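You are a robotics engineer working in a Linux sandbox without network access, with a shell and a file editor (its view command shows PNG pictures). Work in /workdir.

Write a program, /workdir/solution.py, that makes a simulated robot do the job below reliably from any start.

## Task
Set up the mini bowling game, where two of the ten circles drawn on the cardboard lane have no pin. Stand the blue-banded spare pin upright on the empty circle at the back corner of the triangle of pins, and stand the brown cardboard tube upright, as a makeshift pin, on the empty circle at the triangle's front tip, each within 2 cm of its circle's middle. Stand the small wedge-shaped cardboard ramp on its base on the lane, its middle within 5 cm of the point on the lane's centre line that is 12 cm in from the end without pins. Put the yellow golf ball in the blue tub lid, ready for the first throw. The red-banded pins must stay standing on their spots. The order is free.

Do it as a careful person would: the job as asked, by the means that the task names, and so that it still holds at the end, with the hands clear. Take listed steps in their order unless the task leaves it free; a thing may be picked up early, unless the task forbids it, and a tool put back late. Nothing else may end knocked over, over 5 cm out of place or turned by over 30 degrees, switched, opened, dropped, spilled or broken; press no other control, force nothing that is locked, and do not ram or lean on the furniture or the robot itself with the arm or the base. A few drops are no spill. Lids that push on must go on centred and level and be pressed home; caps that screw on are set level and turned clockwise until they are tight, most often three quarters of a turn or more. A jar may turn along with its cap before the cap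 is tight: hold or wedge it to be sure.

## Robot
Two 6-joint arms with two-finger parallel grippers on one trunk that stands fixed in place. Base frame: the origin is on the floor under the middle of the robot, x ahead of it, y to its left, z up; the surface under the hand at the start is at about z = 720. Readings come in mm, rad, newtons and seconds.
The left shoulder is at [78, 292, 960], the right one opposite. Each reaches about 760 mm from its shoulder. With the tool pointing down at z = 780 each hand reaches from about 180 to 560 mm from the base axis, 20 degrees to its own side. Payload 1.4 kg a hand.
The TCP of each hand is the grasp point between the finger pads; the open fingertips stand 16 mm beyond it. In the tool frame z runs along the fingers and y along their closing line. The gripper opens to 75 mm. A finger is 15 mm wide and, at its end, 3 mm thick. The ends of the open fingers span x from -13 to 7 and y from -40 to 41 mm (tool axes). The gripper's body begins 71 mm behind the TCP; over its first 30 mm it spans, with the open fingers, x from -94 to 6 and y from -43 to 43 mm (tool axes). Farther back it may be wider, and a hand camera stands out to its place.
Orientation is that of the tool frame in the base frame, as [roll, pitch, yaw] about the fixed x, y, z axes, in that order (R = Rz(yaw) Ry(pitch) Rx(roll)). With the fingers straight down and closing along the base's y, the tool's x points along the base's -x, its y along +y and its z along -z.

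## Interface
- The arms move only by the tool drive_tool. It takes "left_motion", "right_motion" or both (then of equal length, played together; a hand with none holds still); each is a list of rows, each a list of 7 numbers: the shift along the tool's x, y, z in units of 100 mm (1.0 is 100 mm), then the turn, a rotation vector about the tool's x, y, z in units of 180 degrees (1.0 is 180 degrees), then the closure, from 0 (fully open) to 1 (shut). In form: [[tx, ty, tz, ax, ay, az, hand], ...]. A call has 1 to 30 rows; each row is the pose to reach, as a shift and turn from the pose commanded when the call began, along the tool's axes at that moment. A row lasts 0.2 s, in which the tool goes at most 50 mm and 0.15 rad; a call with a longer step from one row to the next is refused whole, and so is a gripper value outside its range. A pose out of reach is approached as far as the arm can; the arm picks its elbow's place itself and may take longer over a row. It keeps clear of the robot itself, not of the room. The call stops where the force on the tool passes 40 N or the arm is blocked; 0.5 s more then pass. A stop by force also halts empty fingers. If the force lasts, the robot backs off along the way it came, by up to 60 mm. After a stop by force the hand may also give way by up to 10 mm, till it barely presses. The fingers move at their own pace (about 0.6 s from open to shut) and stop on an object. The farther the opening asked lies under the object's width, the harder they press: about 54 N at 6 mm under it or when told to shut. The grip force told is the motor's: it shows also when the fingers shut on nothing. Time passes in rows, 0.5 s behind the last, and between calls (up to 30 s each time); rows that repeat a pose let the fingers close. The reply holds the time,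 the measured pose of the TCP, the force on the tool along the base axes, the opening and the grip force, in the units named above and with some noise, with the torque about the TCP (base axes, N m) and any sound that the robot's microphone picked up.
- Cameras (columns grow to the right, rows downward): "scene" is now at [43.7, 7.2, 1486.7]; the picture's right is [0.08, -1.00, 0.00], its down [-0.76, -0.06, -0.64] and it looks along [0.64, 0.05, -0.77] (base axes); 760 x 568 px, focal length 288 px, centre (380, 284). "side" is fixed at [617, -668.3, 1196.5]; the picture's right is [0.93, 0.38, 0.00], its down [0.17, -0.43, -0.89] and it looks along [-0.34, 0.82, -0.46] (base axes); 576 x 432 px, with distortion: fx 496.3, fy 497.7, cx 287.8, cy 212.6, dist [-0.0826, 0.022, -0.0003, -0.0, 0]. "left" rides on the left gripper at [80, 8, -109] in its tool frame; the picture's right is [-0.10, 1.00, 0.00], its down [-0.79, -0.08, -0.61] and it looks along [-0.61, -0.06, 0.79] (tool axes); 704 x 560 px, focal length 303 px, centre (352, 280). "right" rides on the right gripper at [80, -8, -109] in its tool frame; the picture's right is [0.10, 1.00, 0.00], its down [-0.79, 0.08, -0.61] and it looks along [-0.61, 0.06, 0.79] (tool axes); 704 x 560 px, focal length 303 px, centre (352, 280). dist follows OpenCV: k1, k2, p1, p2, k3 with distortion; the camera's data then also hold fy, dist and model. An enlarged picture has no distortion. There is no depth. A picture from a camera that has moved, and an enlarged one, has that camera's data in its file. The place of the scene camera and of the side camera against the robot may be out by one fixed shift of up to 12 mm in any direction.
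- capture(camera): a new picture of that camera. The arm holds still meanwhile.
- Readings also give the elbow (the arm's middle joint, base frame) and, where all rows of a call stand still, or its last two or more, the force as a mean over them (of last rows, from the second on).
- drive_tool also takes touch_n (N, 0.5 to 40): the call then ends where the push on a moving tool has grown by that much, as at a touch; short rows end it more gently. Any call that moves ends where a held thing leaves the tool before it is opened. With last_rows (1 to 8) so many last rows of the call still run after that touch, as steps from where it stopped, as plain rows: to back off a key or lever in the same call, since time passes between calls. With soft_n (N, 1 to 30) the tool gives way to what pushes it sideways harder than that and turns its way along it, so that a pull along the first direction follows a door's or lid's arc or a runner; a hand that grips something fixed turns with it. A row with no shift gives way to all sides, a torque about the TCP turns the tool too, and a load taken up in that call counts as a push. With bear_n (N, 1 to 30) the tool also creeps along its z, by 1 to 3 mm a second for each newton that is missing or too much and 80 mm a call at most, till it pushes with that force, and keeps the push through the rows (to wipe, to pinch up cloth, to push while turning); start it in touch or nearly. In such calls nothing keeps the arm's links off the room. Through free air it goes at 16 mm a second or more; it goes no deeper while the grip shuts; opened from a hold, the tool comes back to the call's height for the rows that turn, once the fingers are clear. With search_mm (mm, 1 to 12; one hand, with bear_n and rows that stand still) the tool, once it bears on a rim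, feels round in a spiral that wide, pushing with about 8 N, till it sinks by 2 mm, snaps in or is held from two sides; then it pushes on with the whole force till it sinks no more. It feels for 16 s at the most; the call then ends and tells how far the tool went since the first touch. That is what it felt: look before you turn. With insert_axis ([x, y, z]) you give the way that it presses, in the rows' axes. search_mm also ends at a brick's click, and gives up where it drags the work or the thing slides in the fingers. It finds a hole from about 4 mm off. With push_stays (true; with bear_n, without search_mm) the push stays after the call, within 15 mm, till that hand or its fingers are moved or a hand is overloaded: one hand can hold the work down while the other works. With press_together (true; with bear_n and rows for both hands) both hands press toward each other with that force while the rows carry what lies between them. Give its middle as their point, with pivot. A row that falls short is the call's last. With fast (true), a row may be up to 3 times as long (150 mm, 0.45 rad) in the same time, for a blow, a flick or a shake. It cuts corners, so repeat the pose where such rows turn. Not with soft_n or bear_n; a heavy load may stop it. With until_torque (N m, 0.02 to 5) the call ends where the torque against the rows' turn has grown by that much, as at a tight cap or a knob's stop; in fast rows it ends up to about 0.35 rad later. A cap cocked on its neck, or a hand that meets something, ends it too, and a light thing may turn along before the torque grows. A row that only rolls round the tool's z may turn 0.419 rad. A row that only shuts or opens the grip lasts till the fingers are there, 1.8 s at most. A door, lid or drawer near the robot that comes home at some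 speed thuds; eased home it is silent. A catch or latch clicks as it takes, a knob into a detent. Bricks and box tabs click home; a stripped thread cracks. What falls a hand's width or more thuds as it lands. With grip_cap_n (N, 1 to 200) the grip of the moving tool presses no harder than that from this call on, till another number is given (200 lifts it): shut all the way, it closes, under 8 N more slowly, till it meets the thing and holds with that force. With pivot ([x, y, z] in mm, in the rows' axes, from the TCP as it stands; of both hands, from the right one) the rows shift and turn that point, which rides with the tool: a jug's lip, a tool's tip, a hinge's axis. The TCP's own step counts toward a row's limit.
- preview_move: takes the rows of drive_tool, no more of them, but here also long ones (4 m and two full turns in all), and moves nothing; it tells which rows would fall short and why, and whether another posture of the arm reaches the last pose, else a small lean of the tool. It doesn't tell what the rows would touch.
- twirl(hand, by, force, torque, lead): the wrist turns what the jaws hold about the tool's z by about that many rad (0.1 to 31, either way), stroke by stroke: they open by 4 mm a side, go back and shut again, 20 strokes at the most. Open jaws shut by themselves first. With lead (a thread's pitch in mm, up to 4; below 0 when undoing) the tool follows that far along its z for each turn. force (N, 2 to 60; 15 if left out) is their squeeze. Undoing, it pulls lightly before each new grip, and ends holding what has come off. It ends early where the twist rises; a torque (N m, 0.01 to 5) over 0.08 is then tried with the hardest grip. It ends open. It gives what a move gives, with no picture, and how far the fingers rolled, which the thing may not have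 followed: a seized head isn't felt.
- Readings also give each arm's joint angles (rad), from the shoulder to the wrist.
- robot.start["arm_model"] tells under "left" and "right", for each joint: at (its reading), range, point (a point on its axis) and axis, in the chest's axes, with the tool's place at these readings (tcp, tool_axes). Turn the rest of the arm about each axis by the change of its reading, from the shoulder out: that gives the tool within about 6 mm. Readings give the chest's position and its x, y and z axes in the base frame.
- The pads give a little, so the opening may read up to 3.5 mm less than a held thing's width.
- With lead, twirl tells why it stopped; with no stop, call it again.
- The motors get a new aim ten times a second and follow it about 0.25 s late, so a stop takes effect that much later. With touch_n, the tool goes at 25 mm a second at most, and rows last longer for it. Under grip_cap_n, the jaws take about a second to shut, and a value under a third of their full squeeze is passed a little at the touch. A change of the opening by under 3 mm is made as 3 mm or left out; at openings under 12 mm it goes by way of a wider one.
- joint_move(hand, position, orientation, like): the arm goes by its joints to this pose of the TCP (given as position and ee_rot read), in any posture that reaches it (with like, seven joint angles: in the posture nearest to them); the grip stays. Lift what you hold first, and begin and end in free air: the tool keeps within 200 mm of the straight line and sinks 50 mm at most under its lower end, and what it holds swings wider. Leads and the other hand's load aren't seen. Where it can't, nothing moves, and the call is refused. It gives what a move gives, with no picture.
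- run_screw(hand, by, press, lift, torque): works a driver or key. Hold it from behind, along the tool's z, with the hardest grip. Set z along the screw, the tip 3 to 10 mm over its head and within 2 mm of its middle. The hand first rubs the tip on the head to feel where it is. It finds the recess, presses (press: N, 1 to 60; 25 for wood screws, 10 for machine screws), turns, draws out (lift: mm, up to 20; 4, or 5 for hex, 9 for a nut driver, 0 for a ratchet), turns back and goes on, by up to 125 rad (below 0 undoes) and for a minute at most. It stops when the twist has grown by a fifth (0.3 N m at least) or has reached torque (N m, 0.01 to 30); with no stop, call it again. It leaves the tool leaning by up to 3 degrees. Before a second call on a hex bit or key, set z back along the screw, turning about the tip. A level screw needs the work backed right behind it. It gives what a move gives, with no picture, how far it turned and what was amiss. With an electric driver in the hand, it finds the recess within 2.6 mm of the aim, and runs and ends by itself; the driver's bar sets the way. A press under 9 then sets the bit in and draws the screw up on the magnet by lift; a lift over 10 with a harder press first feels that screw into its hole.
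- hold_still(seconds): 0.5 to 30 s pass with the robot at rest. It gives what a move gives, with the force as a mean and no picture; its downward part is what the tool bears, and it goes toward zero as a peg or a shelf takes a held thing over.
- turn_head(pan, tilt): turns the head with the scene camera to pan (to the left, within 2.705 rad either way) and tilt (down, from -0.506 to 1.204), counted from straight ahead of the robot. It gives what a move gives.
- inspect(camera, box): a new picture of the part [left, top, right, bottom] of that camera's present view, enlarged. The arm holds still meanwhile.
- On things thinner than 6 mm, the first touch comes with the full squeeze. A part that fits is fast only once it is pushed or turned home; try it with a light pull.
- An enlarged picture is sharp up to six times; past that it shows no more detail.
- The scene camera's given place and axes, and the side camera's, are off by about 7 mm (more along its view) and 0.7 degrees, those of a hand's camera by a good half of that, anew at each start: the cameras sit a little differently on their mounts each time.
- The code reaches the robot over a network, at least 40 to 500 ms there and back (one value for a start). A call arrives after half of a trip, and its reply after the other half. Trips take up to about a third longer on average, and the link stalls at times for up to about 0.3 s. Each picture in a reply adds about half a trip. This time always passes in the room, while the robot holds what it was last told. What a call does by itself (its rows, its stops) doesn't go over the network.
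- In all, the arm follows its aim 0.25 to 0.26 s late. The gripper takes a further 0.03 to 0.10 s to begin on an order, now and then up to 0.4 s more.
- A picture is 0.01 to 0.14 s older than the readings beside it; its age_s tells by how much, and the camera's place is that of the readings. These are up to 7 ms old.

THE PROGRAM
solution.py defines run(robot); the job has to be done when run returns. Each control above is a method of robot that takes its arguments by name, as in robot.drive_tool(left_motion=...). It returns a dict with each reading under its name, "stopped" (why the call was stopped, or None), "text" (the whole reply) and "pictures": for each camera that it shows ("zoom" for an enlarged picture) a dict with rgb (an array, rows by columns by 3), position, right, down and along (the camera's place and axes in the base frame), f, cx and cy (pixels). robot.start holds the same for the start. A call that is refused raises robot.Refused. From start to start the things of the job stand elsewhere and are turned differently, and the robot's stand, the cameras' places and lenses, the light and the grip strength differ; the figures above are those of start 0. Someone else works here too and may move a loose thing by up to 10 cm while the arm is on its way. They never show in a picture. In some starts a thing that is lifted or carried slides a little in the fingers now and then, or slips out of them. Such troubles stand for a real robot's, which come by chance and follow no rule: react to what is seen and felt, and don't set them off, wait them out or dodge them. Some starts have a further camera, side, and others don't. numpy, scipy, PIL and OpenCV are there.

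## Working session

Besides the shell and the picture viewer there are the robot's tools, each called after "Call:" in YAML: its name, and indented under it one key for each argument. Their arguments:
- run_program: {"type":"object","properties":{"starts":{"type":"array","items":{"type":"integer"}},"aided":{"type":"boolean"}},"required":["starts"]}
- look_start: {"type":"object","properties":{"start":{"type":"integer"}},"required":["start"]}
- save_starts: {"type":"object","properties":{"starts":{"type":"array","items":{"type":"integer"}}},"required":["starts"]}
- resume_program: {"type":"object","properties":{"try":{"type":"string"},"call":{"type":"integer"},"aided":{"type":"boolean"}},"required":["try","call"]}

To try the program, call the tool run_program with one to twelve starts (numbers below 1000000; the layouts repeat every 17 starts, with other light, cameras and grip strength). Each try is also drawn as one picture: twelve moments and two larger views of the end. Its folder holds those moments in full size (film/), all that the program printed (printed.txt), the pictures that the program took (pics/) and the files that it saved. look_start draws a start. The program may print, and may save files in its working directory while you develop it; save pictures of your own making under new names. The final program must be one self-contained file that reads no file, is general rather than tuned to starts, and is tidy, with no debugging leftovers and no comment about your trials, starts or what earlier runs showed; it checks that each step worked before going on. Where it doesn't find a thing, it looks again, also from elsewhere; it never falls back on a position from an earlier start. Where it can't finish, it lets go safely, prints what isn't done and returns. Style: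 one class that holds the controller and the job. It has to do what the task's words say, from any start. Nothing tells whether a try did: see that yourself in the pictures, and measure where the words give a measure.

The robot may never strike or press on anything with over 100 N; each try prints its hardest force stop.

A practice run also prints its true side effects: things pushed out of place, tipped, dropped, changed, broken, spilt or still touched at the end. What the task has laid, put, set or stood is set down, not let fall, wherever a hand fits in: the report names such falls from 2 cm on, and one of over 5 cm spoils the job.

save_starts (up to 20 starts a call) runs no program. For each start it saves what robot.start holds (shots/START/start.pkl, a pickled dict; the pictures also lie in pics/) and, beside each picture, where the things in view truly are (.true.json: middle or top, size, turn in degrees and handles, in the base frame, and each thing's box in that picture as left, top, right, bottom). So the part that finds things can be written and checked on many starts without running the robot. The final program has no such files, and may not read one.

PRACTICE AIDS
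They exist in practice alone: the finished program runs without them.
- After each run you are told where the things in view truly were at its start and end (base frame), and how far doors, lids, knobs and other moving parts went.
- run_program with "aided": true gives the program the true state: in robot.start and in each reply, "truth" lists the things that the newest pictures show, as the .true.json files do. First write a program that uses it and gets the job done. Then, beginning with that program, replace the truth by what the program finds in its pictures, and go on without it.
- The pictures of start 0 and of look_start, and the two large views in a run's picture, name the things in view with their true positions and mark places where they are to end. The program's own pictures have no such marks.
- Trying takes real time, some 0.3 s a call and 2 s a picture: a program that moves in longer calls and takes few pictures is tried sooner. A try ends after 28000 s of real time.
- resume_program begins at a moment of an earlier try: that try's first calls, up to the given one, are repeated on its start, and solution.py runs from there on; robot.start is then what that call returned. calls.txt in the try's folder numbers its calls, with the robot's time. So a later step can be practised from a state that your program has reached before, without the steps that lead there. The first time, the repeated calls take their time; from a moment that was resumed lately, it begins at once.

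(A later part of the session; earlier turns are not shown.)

View /workdir/dev/t_a.png

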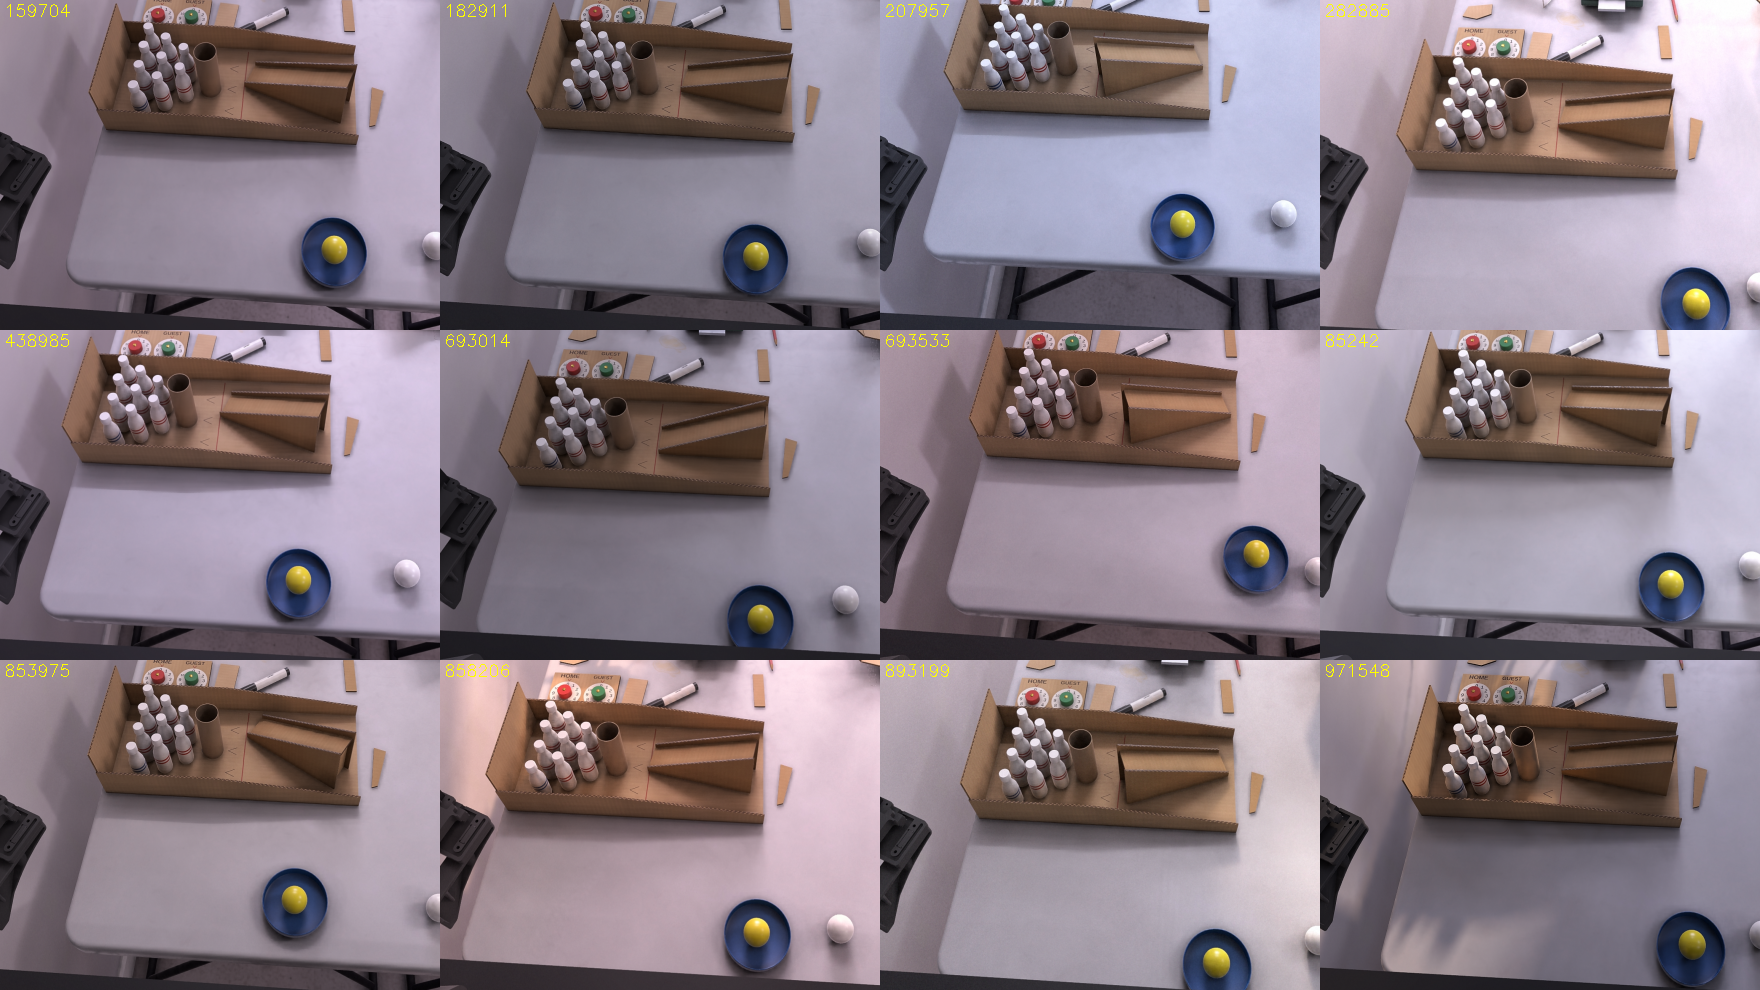

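View /workdir/dev/t.png

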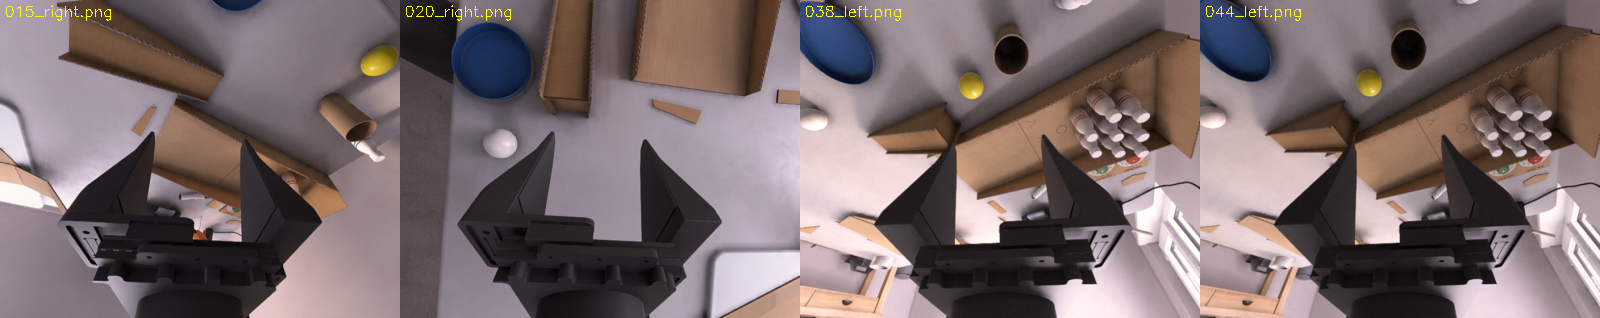

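```bash
cd /workdir && cmp solution.py dev/solution_022.py && echo same && wc -l solution.py && grep -nE "open\(|pickle|truth|imwrite|\.save\(|np\.load|start0|TODO|DEBUG|debug" solution.py; grep -nE "^class |^def |^import|^from" solution.py; grep -n "print(" solution.py; ls
```

```text
same
1634 solution.py
8:from functools import lru_cache
9:from itertools import product
10:from types import SimpleNamespace as Record
12:import cv2
13:import numpy as np
14:from numpy.linalg import inv, norm
15:from scipy.linalg import block_diag
16:from scipy.spatial import cKDTree
26:def unit(v):
30:def rotation(vector):
34:def rotation_vector(matrix):
40:def nearest_rotation(matrix):
45:def turn(axis, degrees):
49:def pose(place=(0, 0, 0), axes=np.eye(3)):
55:def hand_pose(place, heading, tilt, roll=0):
60:def placed(frame, points):
64:def placed_each(frames, points):
68:def shifted(frame, shift):
72:def motion(twist, pivot):
78:def twisted(frame, twist):
82:def twist_between(start, end):
86:def bearing(vector):
90:def lean(frame):
95:def spread(millimetres, degrees, axes=np.eye(3)):
108:def line(start, end, step=3.0, darker=(0, 0, 0)):
115:def ring(radius, centre, darker=0, step=2.5):
123:def face_points(face, step):
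135:def thinned(points, step):
140:def slabs(parts, marks=()):
155:def lathe(profile, rims, colour, bands=(), band_colour=None, floor=None, blur=0.6):
180:def pin_shape(band_colour):
186:def arc(radius, centre, degrees):
192:def ball_shape(colour):
196:def lid_shape():
201:def lane_shape():
214:def ramp_shape():
256:def finger_outline(opening):
269:def rectangle(x, y, z):
273:def gripper_blocks(opening):
284:def hand_points(opening):
295:def body(kind, frame):
299:def skin_of(thing):
303:def centre_of(thing):
307:def outline(shape, eye):
318:def hidden_by(shape, eye, points):
343:def lying_pose(kind):
349:def is_lying(thing):
353:def levelled(thing):
361:def resting_poses(kind):
373:def table_places(step):
379:def camera_pose(picture):
384:def stitched(tiles):
402:def make_view(picture, frame):
426:def project(view, points):
433:def lookup(view, points):
441:def mask_blocks(view, frame, blocks):
450:def in_sight(view, points, things):
459:def visible_edges(view, things, others=()):
468:def trace(view, things, edges):
485:def nearest_edges(view, traced, reach):
505:def fit(view, things, movers, others=(), start=np.zeros(6)):
547:def agreement(view, things, others=()):
563:def visible_skin(view, thing, others=(), count=40):
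574:def colour_matches(view, thing, others):
580:def sample(rows, count):
584:def gap_maps(view):
598:def closeness(view, points, layers, motions, tolerance):
607:def rough_match(view, things, motions, tolerance, others=()):
619:def leaders(scores, keys, count):
628:def lock(view, things, movers, others=(), enough=0.82):
664:def search(view, kind, poses, places, others=()):
703:def overlap(thing, other):
721:def make_arm(name, start):
743:def forward(arm, joints):
756:def error_parts(arm):
761:def tool_pose(arm, joints=None):
767:def ride_along(arm):
772:def sensitivity(arm):
780:def tool_doubt(arm):
787:def learn(arm, seen, covariance):
797:def solve(arm, targets, seeds):
818:def solve_anywhere(arm, targets):
827:def strain(arm, joints):
835:def swing(start, end):
839:def distance(start, end):
844:def straight(start, end, step):
851:def joint_path(arm, joints, poses):
862:def commands(arm, path):
882:def learn_friction(arm, way):
889:def drive_rows(arm, joint_commands):
915:def make_room(things, lane_pose, beam_corners):
921:def clearance(room, frames, points):
935:def lowest(frames, points):
939:def raised(frame, points, level):
944:def hand_clearance(room, frames, opening):
949:def load_points(kind, grip):
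955:def sagged(kind, grip, tool, drop, degrees):
962:def opening_for(hold):
966:def above(frame):
971:def grasps(thing):
990:def rated(arm, room, frames, opening, load=None):
1004:def goal(support, place, approach=(0, 0, 0), penalty=0.0, rest=np.eye(4), yaws=range(0, 360, 10)):
1013:def release_pose(release, grip):
1019:def releases(arm, room, hold, grip, goals, leans=(0,), count=4):
1035:def lift_off(room, tool, hold, grip):
1044:def carry_route(arm, room, hold, grip, joints, release):
1081:def plans(arms, room, thing, goals):
1101:def has_route(room, plan):
1127:class BowlingSetup:
1633:def run(robot):
1156:                print(f"While looking over the table: {trouble}")
1161:            print(f"Not done: {STEPS[kind]}.")
1163:            print(f"Not done: {self.fallen_pins} red-banded pin(s) are not seen on their spots.")
1165:            print("The bowling game is set up.")
1176:                print(f"While {STEPS[kind]}: {trouble}")
1419:            return print(f"A thing that is needed for {STEPS[kind]} is not seen.")
1427:        return print(f"No clear way is found for {STEPS[kind]}.")
1541:                print(f"While setting it aside: {trouble}")
1548:                print(f"While lowering it: {trouble}")
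__pycache__
build.sh
dev
pics
runs
shots
solution.py
src
start0
```

Call:
run_program:
  starts: [500689,146254,152429,7072,975952,11026,238455,866981,245169,189884]

```text
start 500689: the program ran to its end; ended at 415 s after 211 calls; force stops 0; side effects: none; picture: runs/023_start500689/film.png
truly, at the start (base frame, mm): blue-banded spare pin middle [361.0, 267.0, 762.0], turned 65.0 degrees; left corner spot top [496.0, 297.0, 723.0], turned 90.0 degrees; cardboard tube middle [343.0, 185.0, 770.0], turned -25.0 degrees; front pin spot top [563.0, 180.0, 723.0], turned 90.0 degrees; small trial ramp middle [399.0, 15.0, 770.0], turned 82.0 degrees; head of the lane top [563.0, -13.0, 723.0], turned 90.0 degrees; golf ball middle [213.0, 89.0, 741.0], turned -174.0 degrees; blue tub lid top [243.0, -144.0, 724.0], turned -87.0 degrees; tub lid middle [243.0, -144.0, 729.0], turned -87.0 degrees; golf ball middle [270.0, -250.0, 741.0], turned 90.0 degrees; tapered cardboard offcut middle [541.0, -165.0, 722.0], turned 170.0 degrees; bowling pin middle [518.0, 258.0, 766.0], turned -70.0 degrees; bowling pin middle [540.0, 219.0, 766.0], turned 170.0 degrees; bowling pin middle [541.0, 297.0, 766.0], turned 50.0 degrees; bowling pin middle [563.0, 258.0, 766.0], turned -110.0 degrees; bowling lane middle [563.0, 120.0, 772.0], turned 90.0 degrees
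truly, at the end (base frame, mm): blue-banded spare pin middle [496.0, 300.0, 766.0], turned 54.0 degrees; cardboard tube middle [562.0, 172.0, 773.0], turned -75.0 degrees; front pin spot top [563.0, 180.0, 723.0], turned 90.0 degrees; small trial ramp middle [564.0, -6.0, 774.0], turned 79.0 degrees; head of the lane top [563.0, -13.0, 723.0], turned 90.0 degrees; golf ball middle [245.0, -143.0, 745.0], turned -173.0 degrees; blue tub lid top [243.0, -144.0, 724.0], turned -87.0 degrees; golf ball middle [270.0, -250.0, 741.0], turned 90.0 degrees; tub lid middle [243.0, -144.0, 729.0], turned -87.0 degrees; bowling pin middle [518.0, 258.0, 766.0], turned -70.0 degrees; bowling pin middle [541.0, 297.0, 766.0], turned 50.0 degrees; bowling pin middle [541.0, 219.0, 766.0], turned 170.0 degrees
The bowling game is set up.

start 146254: the program ran to its end; ended at 377 s after 183 calls; force stops 0; side effects: none; picture: runs/023_start146254/film.png
truly, at the start (base frame, mm): blue-banded spare pin middle [345.0, 272.0, 762.0], turned 33.0 degrees; cardboard tube middle [341.0, 196.0, 770.0], turned 73.0 degrees; front pin spot top [563.0, 180.0, 723.0], turned 90.0 degrees; small trial ramp middle [392.0, -46.0, 770.0], turned 104.0 degrees; head of the lane top [563.0, -13.0, 723.0], turned 90.0 degrees; golf ball middle [224.0, 127.0, 741.0], turned 65.0 degrees; blue tub lid top [246.0, -90.0, 724.0], turned 125.0 degrees; tub lid middle [246.0, -90.0, 729.0], turned 125.0 degrees; golf ball middle [270.0, -250.0, 741.0], turned 90.0 degrees; bowling pin middle [518.0, 258.0, 766.0], turned -70.0 degrees; bowling pin middle [540.0, 219.0, 766.0], turned 170.0 degrees; bowling pin middle [540.0, 297.0, 766.0], turned 50.0 degrees; bowling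 pin middle [563.0, 258.0, 766.0], turned -110.0 degrees; bowling pin middle [585.0, 219.0, 766.0], turned 130.0 degrees; bowling lane middle [563.0, 120.0, 772.0], turned 90.0 degrees; bowling pin middle [585.0, 297.0, 766.0], turned 10.0 degrees
truly, at the end (base frame, mm): blue-banded spare pin middle [496.0, 301.0, 766.0], turned 32.0 degrees; left corner spot top [495.0, 297.0, 723.0], turned 90.0 degrees; cardboard tube middle [565.0, 173.0, 773.0], turned 23.0 degrees; front pin spot top [563.0, 180.0, 723.0], turned 90.0 degrees; small trial ramp middle [567.0, -4.0, 774.0], turned 90.0 degrees; head of the lane top [563.0, -13.0, 723.0], turned 90.0 degrees; golf ball middle [248.0, -91.0, 745.0], turned 95.0 degrees; blue tub lid top [246.0, -90.0, 724.0], turned 125.0 degrees; golf ball middle [270.0, -250.0, 741.0], turned 90.0 degrees; tub lid middle [246.0, -90.0, 729.0], turned 125.0 degrees; bowling pin middle [518.0, 258.0, 766.0], turned -70.0 degrees; bowling pin middle [540.0, 297.0, 766.0], turned 50.0 degrees; bowling pin middle [540.0, 219.0, 766.0], turned 170.0 degrees
The bowling game is set up.

start 152429: the program ran to its end; ended at 357 s after 186 calls; force stops 0; side effects: none; picture: runs/023_start152429/film.png
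truly, at the start (base frame, mm): blue-banded spare pin middle [364.0, 266.0, 762.0], turned 130.0 degrees; cardboard tube middle [374.0, 191.0, 770.0], turned 140.0 degrees; front pin spot top [613.0, 180.0, 723.0], turned 90.0 degrees; small trial ramp middle [430.0, -80.0, 770.0], turned 90.0 degrees; head of the lane top [613.0, -13.0, 723.0], turned 90.0 degrees; golf ball middle [255.0, 185.0, 741.0], turned 139.0 degrees; blue tub lid top [312.0, -113.0, 724.0], turned -72.0 degrees; tub lid middle [312.0, -113.0, 729.0], turned -72.0 degrees; bowling pin middle [568.0, 258.0, 766.0], turned -70.0 degrees; golf ball middle [320.0, -250.0, 741.0], turned 90.0 degrees; bowling pin middle [590.0, 219.0, 766.0], turned 170.0 degrees; bowling pin middle [590.0, 297.0, 766.0], turned 50.0 degrees; bowling pin middle [613.0, 258.0, 766.0], turned -110.0 degrees; bowling pin middle [635.0, 219.0, 766.0], turned 130.0 degrees; bowling pin middle [635.0, 297.0, 766.0], turned 10.0 degrees; bowling lane middle [613.0, 120.0, 772.0], turned 90.0 degrees
truly, at the end (base frame, mm): blue-banded spare pin middle [547.0, 303.0, 766.0], turned 121.0 degrees; cardboard tube middle [615.0, 171.0, 773.0], turned 140.0 degrees; front pin spot top [613.0, 180.0, 723.0], turned 90.0 degrees; small trial ramp middle [615.0, -4.0, 774.0], turned 70.0 degrees; head of the lane top [613.0, -13.0, 723.0], turned 90.0 degrees; golf ball middle [312.0, -112.0, 745.0], turned 89.0 degrees; blue tub lid top [312.0, -113.0, 724.0], turned -72.0 degrees; golf ball middle [320.0, -250.0, 741.0], turned 90.0 degrees; tub lid middle [312.0, -113.0, 729.0], turned -72.0 degrees
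The bowling game is set up.

start 7072: the program ran to its end; ended at 404 s after 185 calls; force stops 0; side effects: none; picture: runs/023_start7072/film.png
truly, at the start (base frame, mm): blue-banded spare pin middle [392.0, 268.0, 762.0], turned 108.0 degrees; cardboard tube middle [400.0, 176.0, 770.0], turned 13.0 degrees; front pin spot top [613.0, 180.0, 723.0], turned 90.0 degrees; small trial ramp middle [430.0, -80.0, 770.0], turned 90.0 degrees; head of the lane top [613.0, -13.0, 723.0], turned 90.0 degrees; golf ball middle [293.0, 181.0, 741.0], turned 108.0 degrees; blue tub lid top [325.0, -93.0, 724.0], turned 1.0 degrees; tub lid middle [325.0, -93.0, 729.0], turned 1.0 degrees; golf ball middle [320.0, -250.0, 741.0], turned 90.0 degrees; bowling pin middle [568.0, 258.0, 766.0], turned -70.0 degrees; tapered cardboard offcut middle [591.0, -165.0, 722.0], turned 170.0 degrees; bowling pin middle [590.0, 219.0, 766.0], turned 170.0 degrees; bowling pin middle [591.0, 297.0, 766.0], turned 50.0 degrees; bowling pin middle [613.0, 258.0, 766.0], turned -110.0 degrees; bowling pin middle [636.0, 219.0, 766.0], turned 130.0 degrees; bowling lane middle [613.0, 120.0, 772.0], turned 90.0 degrees
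truly, at the end (base frame, mm): blue-banded spare pin middle [548.0, 299.0, 766.0], turned 87.0 degrees; cardboard tube middle [616.0, 171.0, 773.0], turned 13.0 degrees; front pin spot top [613.0, 180.0, 723.0], turned 90.0 degrees; small trial ramp middle [616.0, -6.0, 774.0], turned 60.0 degrees; head of the lane top [613.0, -13.0, 723.0], turned 90.0 degrees; golf ball middle [324.0, -92.0, 745.0], turned 137.0 degrees; blue tub lid top [325.0, -93.0, 724.0], turned 1.0 degrees; golf ball middle [320.0, -250.0, 741.0], turned 90.0 degrees; tub lid middle [325.0, -93.0, 729.0], turned 1.0 degrees
The bowling game is set up.

start 975952: the program ran to its end; ended at 357 s after 189 calls; force stops 0; side effects: none; picture: runs/023_start975952/film.png
truly, at the start (base frame, mm): blue-banded spare pin middle [410.0, 306.0, 762.0], turned -41.0 degrees; left corner spot top [596.0, 347.0, 723.0], turned 90.0 degrees; cardboard tube middle [398.0, 200.0, 770.0], turned -80.0 degrees; front pin spot top [663.0, 230.0, 723.0], turned 90.0 degrees; small trial ramp middle [496.0, 53.0, 770.0], turned 82.0 degrees; head of the lane top [663.0, 37.0, 723.0], turned 90.0 degrees; golf ball middle [409.0, 60.0, 741.0], turned -79.0 degrees; blue tub lid top [341.0, -100.0, 724.0], turned 178.0 degrees; tub lid middle [341.0, -100.0, 729.0], turned 178.0 degrees; golf ball middle [370.0, -200.0, 741.0], turned 90.0 degrees; tapered cardboard offcut middle [641.0, -115.0, 722.0], turned 170.0 degrees; bowling pin middle [618.0, 308.0, 766.0], turned -70.0 degrees; bowling pin middle [640.0, 269.0, 766.0], turned 170.0 degrees; bowling pin middle [641.0, 347.0, 766.0], turned 50.0 degrees
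truly, at the end (base frame, mm): blue-banded spare pin middle [598.0, 349.0, 766.0], turned -43.0 degrees; left corner spot top [596.0, 347.0, 723.0], turned 90.0 degrees; cardboard tube middle [662.0, 224.0, 773.0], turned -24.0 degrees; front pin spot top [663.0, 230.0, 723.0], turned 90.0 degrees; small trial ramp middle [666.0, 44.0, 774.0], turned 59.0 degrees; head of the lane top [663.0, 37.0, 723.0], turned 90.0 degrees; golf ball middle [343.0, -103.0, 745.0], turned -38.0 degrees; blue tub lid top [341.0, -100.0, 724.0], turned 178.0 degrees; golf ball middle [370.0, -200.0, 741.0], turned 90.0 degrees; tub lid middle [341.0, -100.0, 729.0], turned 178.0 degrees
The bowling game is set up.

start 11026: the program ran to its end; ended at 442 s after 189 calls; force stops 0; side effects: none; picture: runs/023_start11026/film.png
truly, at the start (base frame, mm): blue-banded spare pin middle [441.0, 325.0, 762.0], turned -116.0 degrees; cardboard tube middle [423.0, 222.0, 770.0], turned 169.0 degrees; front pin spot top [663.0, 230.0, 723.0], turned 90.0 degrees; small trial ramp middle [480.0, -30.0, 770.0], turned 90.0 degrees; head of the lane top [663.0, 37.0, 723.0], turned 90.0 degrees; golf ball middle [318.0, 133.0, 741.0], turned 49.0 degrees; blue tub lid top [361.0, -4.0, 724.0], turned 179.0 degrees; tub lid middle [361.0, -4.0, 729.0], turned 179.0 degrees; golf ball middle [370.0, -200.0, 741.0], turned 90.0 degrees; bowling pin middle [618.0, 308.0, 766.0], turned -70.0 degrees; tapered cardboard offcut middle [641.0, -114.0, 722.0], turned 170.0 degrees; bowling pin middle [640.0, 269.0, 766.0], turned 170.0 degrees; bowling pin middle [640.0, 347.0, 766.0], turned 50.0 degrees; bowling pin middle [663.0, 308.0, 766.0], turned -110.0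 degrees; bowling lane middle [663.0, 170.0, 772.0], turned 90.0 degrees; bowling pin middle [685.0, 269.0, 766.0], turned 130.0 degrees
truly, at the end (base frame, mm): blue-banded spare pin middle [600.0, 350.0, 766.0], turned -117.0 degrees; cardboard tube middle [664.0, 220.0, 773.0], turned 160.0 degrees; front pin spot top [663.0, 230.0, 723.0], turned 90.0 degrees; small trial ramp middle [664.0, 43.0, 774.0], turned 59.0 degrees; head of the lane top [663.0, 37.0, 723.0], turned 90.0 degrees; golf ball middle [357.0, -2.0, 745.0], turned 51.0 degrees; blue tub lid top [361.0, -4.0, 724.0], turned 179.0 degrees; golf ball middle [370.0, -200.0, 741.0], turned 90.0 degrees
The bowling game is set up.

start 238455: the program ran to its end; ended at 348 s after 186 calls; force stops 0; side effects: none; picture: runs/023_start238455/film.png
truly, at the start (base frame, mm): blue-banded spare pin middle [429.0, 324.0, 762.0], turned 146.0 degrees; cardboard tube middle [448.0, 246.0, 770.0], turned 48.0 degrees; front pin spot top [663.0, 230.0, 723.0], turned 90.0 degrees; small trial ramp middle [506.0, -103.0, 770.0], turned -94.0 degrees; head of the lane top [663.0, 37.0, 723.0], turned 90.0 degrees; golf ball middle [316.0, 192.0, 741.0], turned 87.0 degrees; blue tub lid top [344.0, -26.0, 724.0], turned 103.0 degrees; tub lid middle [344.0, -26.0, 729.0], turned 103.0 degrees; golf ball middle [370.0, -200.0, 741.0], turned 90.0 degrees; bowling pin middle [618.0, 308.0, 766.0], turned -70.0 degrees; bowling pin middle [640.0, 269.0, 766.0], turned 170.0 degrees; bowling pin middle [641.0, 347.0, 766.0], turned 50.0 degrees; bowling pin middle [663.0, 308.0, 766.0], turned -110.0 degrees
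truly, at the end (base frame, mm): blue-banded spare pin middle [598.0, 350.0, 766.0], turned 147.0 degrees; cardboard tube middle [665.0, 221.0, 773.0], turned 49.0 degrees; front pin spot top [663.0, 230.0, 723.0], turned 90.0 degrees; small trial ramp middle [667.0, 46.0, 774.0], turned -50.0 degrees; head of the lane top [663.0, 37.0, 723.0], turned 90.0 degrees; golf ball middle [343.0, -27.0, 745.0], turned 87.0 degrees; blue tub lid top [344.0, -26.0, 724.0], turned 103.0 degrees; golf ball middle [370.0, -200.0, 741.0], turned 90.0 degrees; tub lid middle [344.0, -26.0, 729.0], turned 103.0 degrees
The bowling game is set up.

start 866981: the program ran to its end; ended at 351 s after 179 calls; force stops 0; side effects: none; picture: runs/023_start866981/film.png
truly, at the start (base frame, mm): blue-banded spare pin middle [335.0, 274.0, 762.0], turned 107.0 degrees; left corner spot top [496.0, 297.0, 723.0], turned 90.0 degrees; cardboard tube middle [316.0, 151.0, 770.0], turned 134.0 degrees; front pin spot top [563.0, 180.0, 723.0], turned 90.0 degrees; small trial ramp middle [404.0, -173.0, 770.0], turned 91.0 degrees; head of the lane top [563.0, -13.0, 723.0], turned 90.0 degrees; golf ball middle [231.0, 134.0, 741.0], turned 167.0 degrees; blue tub lid top [247.0, -132.0, 724.0], turned -114.0 degrees; bowling pin middle [518.0, 258.0, 766.0], turned -70.0 degrees; bowling pin middle [541.0, 297.0, 766.0], turned 50.0 degrees; bowling pin middle [540.0, 219.0, 766.0], turned 170.0 degrees; bowling pin middle [563.0, 258.0, 766.0], turned -110.0 degrees; bowling pin middle [586.0, 297.0, 766.0], turned 10.0 degrees; tub lid middle [247.0, -132.0, 729.0], turned -114.0 degrees; bowling pin middle [586.0, 219.0, 766.0], turned 130.0 degrees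; bowling pin middle [608.0, 258.0, 766.0], turned -150.0 degrees
truly, at the end (base frame, mm): blue-banded spare pin middle [498.0, 301.0, 766.0], turned 106.0 degrees; cardboard tube middle [564.0, 171.0, 773.0], turned 103.0 degrees; front pin spot top [563.0, 180.0, 723.0], turned 90.0 degrees; small trial ramp middle [563.0, -3.0, 774.0], turned 89.0 degrees; head of the lane top [563.0, -13.0, 723.0], turned 90.0 degrees; golf ball middle [249.0, -134.0, 745.0], turned -124.0 degrees; blue tub lid top [247.0, -132.0, 724.0], turned -114.0 degrees; golf ball middle [270.0, -250.0, 741.0], turned 90.0 degrees; tub lid middle [247.0, -132.0, 729.0], turned -114.0 degrees; bowling pin middle [518.0, 258.0, 766.0], turned -70.0 degrees; bowling pin middle [541.0, 297.0, 766.0], turned 50.0 degrees; bowling pin middle [541.0, 219.0, 766.0], turned 170.0 degrees
The bowling game is set up.

start 245169: the program ran to its end; ended at 369 s after 185 calls; force stops 0; side effects: none; picture: runs/023_start245169/film.png
truly, at the start (base frame, mm): blue-banded spare pin middle [327.0, 322.0, 762.0], turned 169.0 degrees; cardboard tube middle [311.0, 218.0, 770.0], turned 58.0 degrees; front pin spot top [563.0, 230.0, 723.0], turned 90.0 degrees; small trial ramp middle [380.0, -30.0, 770.0], turned 90.0 degrees; head of the lane top [563.0, 37.0, 723.0], turned 90.0 degrees; golf ball middle [356.0, 143.0, 741.0], turned 54.0 degrees; blue tub lid top [257.0, -64.0, 724.0], turned 65.0 degrees; tub lid middle [257.0, -64.0, 729.0], turned 65.0 degrees; bowling pin middle [518.0, 308.0, 766.0], turned -70.0 degrees; golf ball middle [270.0, -200.0, 741.0], turned 90.0 degrees; bowling pin middle [540.0, 269.0, 766.0], turned 170.0 degrees;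 bowling pin middle [541.0, 347.0, 766.0], turned 50.0 degrees; bowling pin middle [563.0, 308.0, 766.0], turned -110.0 degrees; bowling pin middle [586.0, 269.0, 766.0], turned 130.0 degrees; bowling lane middle [563.0, 170.0, 772.0], turned 90.0 degrees; bowling pin middle [586.0, 347.0, 766.0], turned 10.0 degrees
truly, at the end (base frame, mm): blue-banded spare pin middle [496.0, 352.0, 766.0], turned 169.0 degrees; cardboard tube middle [563.0, 222.0, 773.0], turned 49.0 degrees; front pin spot top [563.0, 230.0, 723.0], turned 90.0 degrees; small trial ramp middle [564.0, 49.0, 774.0], turned 80.0 degrees; head of the lane top [563.0, 37.0, 723.0], turned 90.0 degrees; golf ball middle [259.0, -67.0, 745.0], turned 23.0 degrees; blue tub lid top [257.0, -64.0, 724.0], turned 65.0 degrees; golf ball middle [270.0, -200.0, 741.0], turned 90.0 degrees; tub lid middle [257.0, -64.0, 729.0], turned 65.0 degrees; bowling pin middle [518.0, 308.0, 766.0], turned -70.0 degrees; bowling pin middle [541.0, 347.0, 766.0], turned 50.0 degrees; bowling pin middle [541.0, 269.0, 766.0], turned 170.0 degrees; bowling pin middle [563.0, 308.0, 766.0], turned -110.0 degrees
The bowling game is set up.

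start 189884: the program ran to its end; ended at 352 s after 184 calls; force stops 0; side effects: none; picture: runs/023_start189884/film.png
truly, at the start (base frame, mm): blue-banded spare pin middle [374.0, 327.0, 762.0], turned 171.0 degrees; left corner spot top [546.0, 347.0, 723.0], turned 90.0 degrees; cardboard tube middle [393.0, 224.0, 770.0], turned 19.0 degrees; front pin spot top [613.0, 230.0, 723.0], turned 90.0 degrees; small trial ramp middle [429.0, -58.0, 770.0], turned 93.0 degrees; head of the lane top [613.0, 37.0, 723.0], turned 90.0 degrees; golf ball middle [329.0, 109.0, 741.0], turned 166.0 degrees; blue tub lid top [299.0, -17.0, 724.0], turned 152.0 degrees; tub lid middle [299.0, -17.0, 729.0], turned 152.0 degrees; golf ball middle [320.0, -200.0, 741.0], turned 90.0 degrees; bowling pin middle [568.0, 308.0, 766.0], turned -70.0 degrees; bowling pin middle [590.0, 269.0, 766.0], turned 170.0 degrees; bowling pin middle [591.0, 347.0, 766.0], turned 50.0 degrees; bowling pin middle [613.0, 308.0, 766.0], turned -110.0 degrees; bowling pin middle [636.0, 269.0, 766.0], turned 130.0 degrees; bowling pin middle [636.0, 347.0, 766.0], turned 10.0 degrees
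truly, at the end (base frame, mm): blue-banded spare pin middle [548.0, 352.0, 766.0], turned 171.0 degrees; left corner spot top [546.0, 347.0, 723.0], turned 90.0 degrees; cardboard tube middle [613.0, 221.0, 773.0], turned 32.0 degrees; front pin spot top [613.0, 230.0, 723.0], turned 90.0 degrees; small trial ramp middle [615.0, 46.0, 774.0], turned 69.0 degrees; head of the lane top [613.0, 37.0, 723.0], turned 90.0 degrees; golf ball middle [298.0, -17.0, 745.0], turned 165.0 degrees; blue tub lid top [299.0, -17.0, 724.0], turned 152.0 degrees; golf ball middle [320.0, -200.0, 741.0], turned 90.0 degrees; tub lid middle [299.0, -17.0, 729.0], turned 152.0 degrees; bowling pin middle [568.0, 308.0, 766.0], turned -70.0 degrees
The bowling game is set up.
```

```bash
cd /workdir && ls runs/023_start500689 runs/023_start500689/film && for d in runs/023_*; do echo "$d: $(cat $d/printed.txt)"; done; python3 -c "
from PIL import Image
print(Image.open('runs/023_start500689/film.png').size)
import math
rows={500689:((496,300),(496,297),(562,172),(563,180),(564,-6),(563,-13)),
146254:((496,301),(495,297),(565,173),(563,180),(567,-4),(563,-13)),
152429:((547,303),(546,297),(615,171),(613,180),(615,-4),(613,-13)),
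7072:((548,299),(546,297),(616,171),(613,180),(616,-6),(613,-13)),
975952:((598,349),(596,347),(662,224),(663,230),(666,44),(663,37)),
11026:((600,350),(596,347),(664,220),(663,230),(664,43),(663,37)),
238455:((598,350),(596,347),(665,221),(663,230),(667,46),(663,37)),
866981:((498,301),(496,297),(564,171),(563,180),(563,-3),(563,-13)),
245169:((496,352),(496,347),(563,222),(563,230),(564,49),(563,37)),
189884:((548,352),(546,347),(613,221),(613,230),(615,46),(613,37))}
for k,r in rows.items(): print(k,[round(math.dist(r[i],r[i+1]),1) for i in (0,2,4)])
"
```

```text
runs/023_start500689:
calls.txt
film
film.png
pics
printed.txt
solution.py

runs/023_start500689/film:
00_0s.png
01_45s.png
02_70s.png
03_97s.png
04_116s.png
05_149s.png
06_174s.png
07_225s.png
08_263s.png
09_310s.png
10_374s.png
11_415s.png
runs/023_start11026: The bowling game is set up.
runs/023_start146254: The bowling game is set up.
runs/023_start152429: The bowling game is set up.
runs/023_start189884: The bowling game is set up.
runs/023_start238455: The bowling game is set up.
runs/023_start245169: The bowling game is set up.
runs/023_start500689: The bowling game is set up.
runs/023_start7072: The bowling game is set up.
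runs/023_start866981: The bowling game is set up.
runs/023_start975952: The bowling game is set up.
(1280, 1000)
500689 [3.0, 8.1, 7.1]
146254 [4.1, 7.3, 9.8]
152429 [6.1, 9.2, 9.2]
7072 [2.8, 9.5, 7.6]
975952 [2.8, 6.1, 7.6]
11026 [5.0, 10.0, 6.1]
238455 [3.6, 9.2, 9.8]
866981 [4.5, 9.1, 10.0]
245169 [5.0, 8.0, 12.0]
189884 [5.4, 9.0, 9.2]
```

View /workdir/runs/023_start500689/film.png

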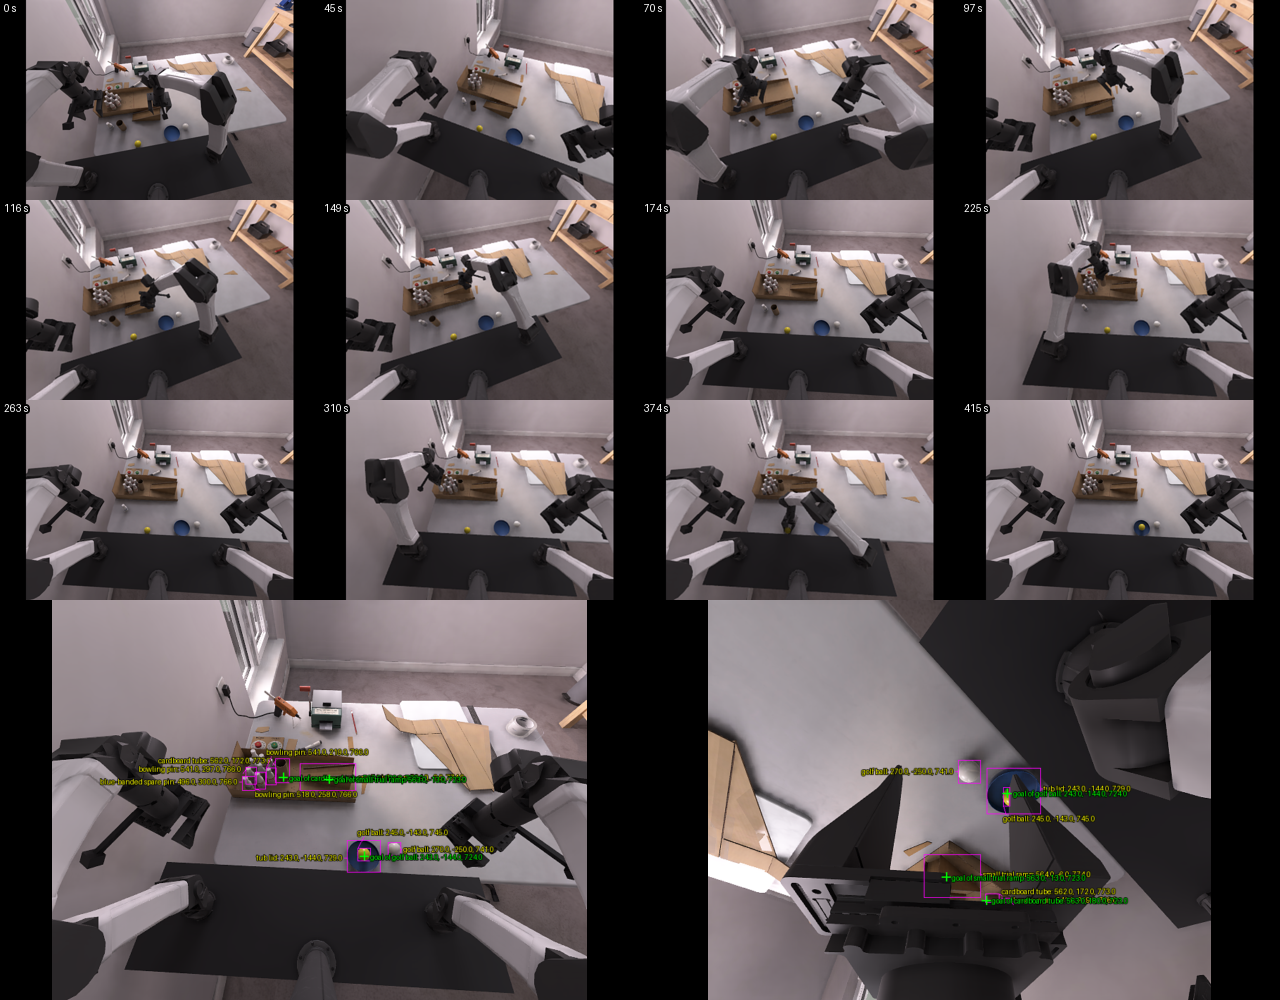

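```bash
cd /workdir && ls runs/023_start500689/pics | tail -20; tail -15 runs/023_start500689/calls.txt | cut -c1-200; python3 - <<'E'
from PIL import Image, ImageDraw
import glob
ds=sorted(glob.glob('runs/023_*'))
tiles=[]
for d in ds:
    f=sorted(glob.glob(d+'/film/*.png'))[-1]
    im=Image.open(f).convert('RGB'); 
    w,h=im.size
    c=im.crop((int(w*.27),int(h*.25),int(w*.70),int(h*.72))).resize((640,524),Image.LANCZOS)
    ImageDraw.Draw(c).text((5,5),d.split('start')[1],fill=(255,255,0))
    tiles.append(c)
print(im.size)
for k,part in enumerate((tiles[:6],tiles[6:])):
    m=Image.new('RGB',(640*3,524*2))
    for i,t in enumerate(part): m.paste(t,(640*(i%3),524*(i//3)))
    m.save(f'dev/end023_{k}.png')
E
```

```text
223_right.json
223_right.png
226_right.json
226_right.png
228_right.json
228_right.png
234_scene.json
234_scene.png
235_zoom.json
235_zoom.png
236_zoom.json
236_zoom.png
237_zoom.json
237_zoom.png
238_zoom.json
238_zoom.png
239_zoom.json
239_zoom.png
240_zoom.json
240_zoom.png
197 395.0 s capture
198 397.8 s drive_tool
199 398.1 s capture
200 400.7 s drive_tool
201 404.1 s drive_tool
202 409.7 s drive_tool
203 411.2 s drive_tool
204 412.5 s turn_head
205 412.7 s capture
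206 413.1 s inspect
207 413.5 s inspect
208 413.9 s inspect
209 414.3 s inspect
210 414.7 s inspect
211 415.1 s inspect
(640, 400)
```

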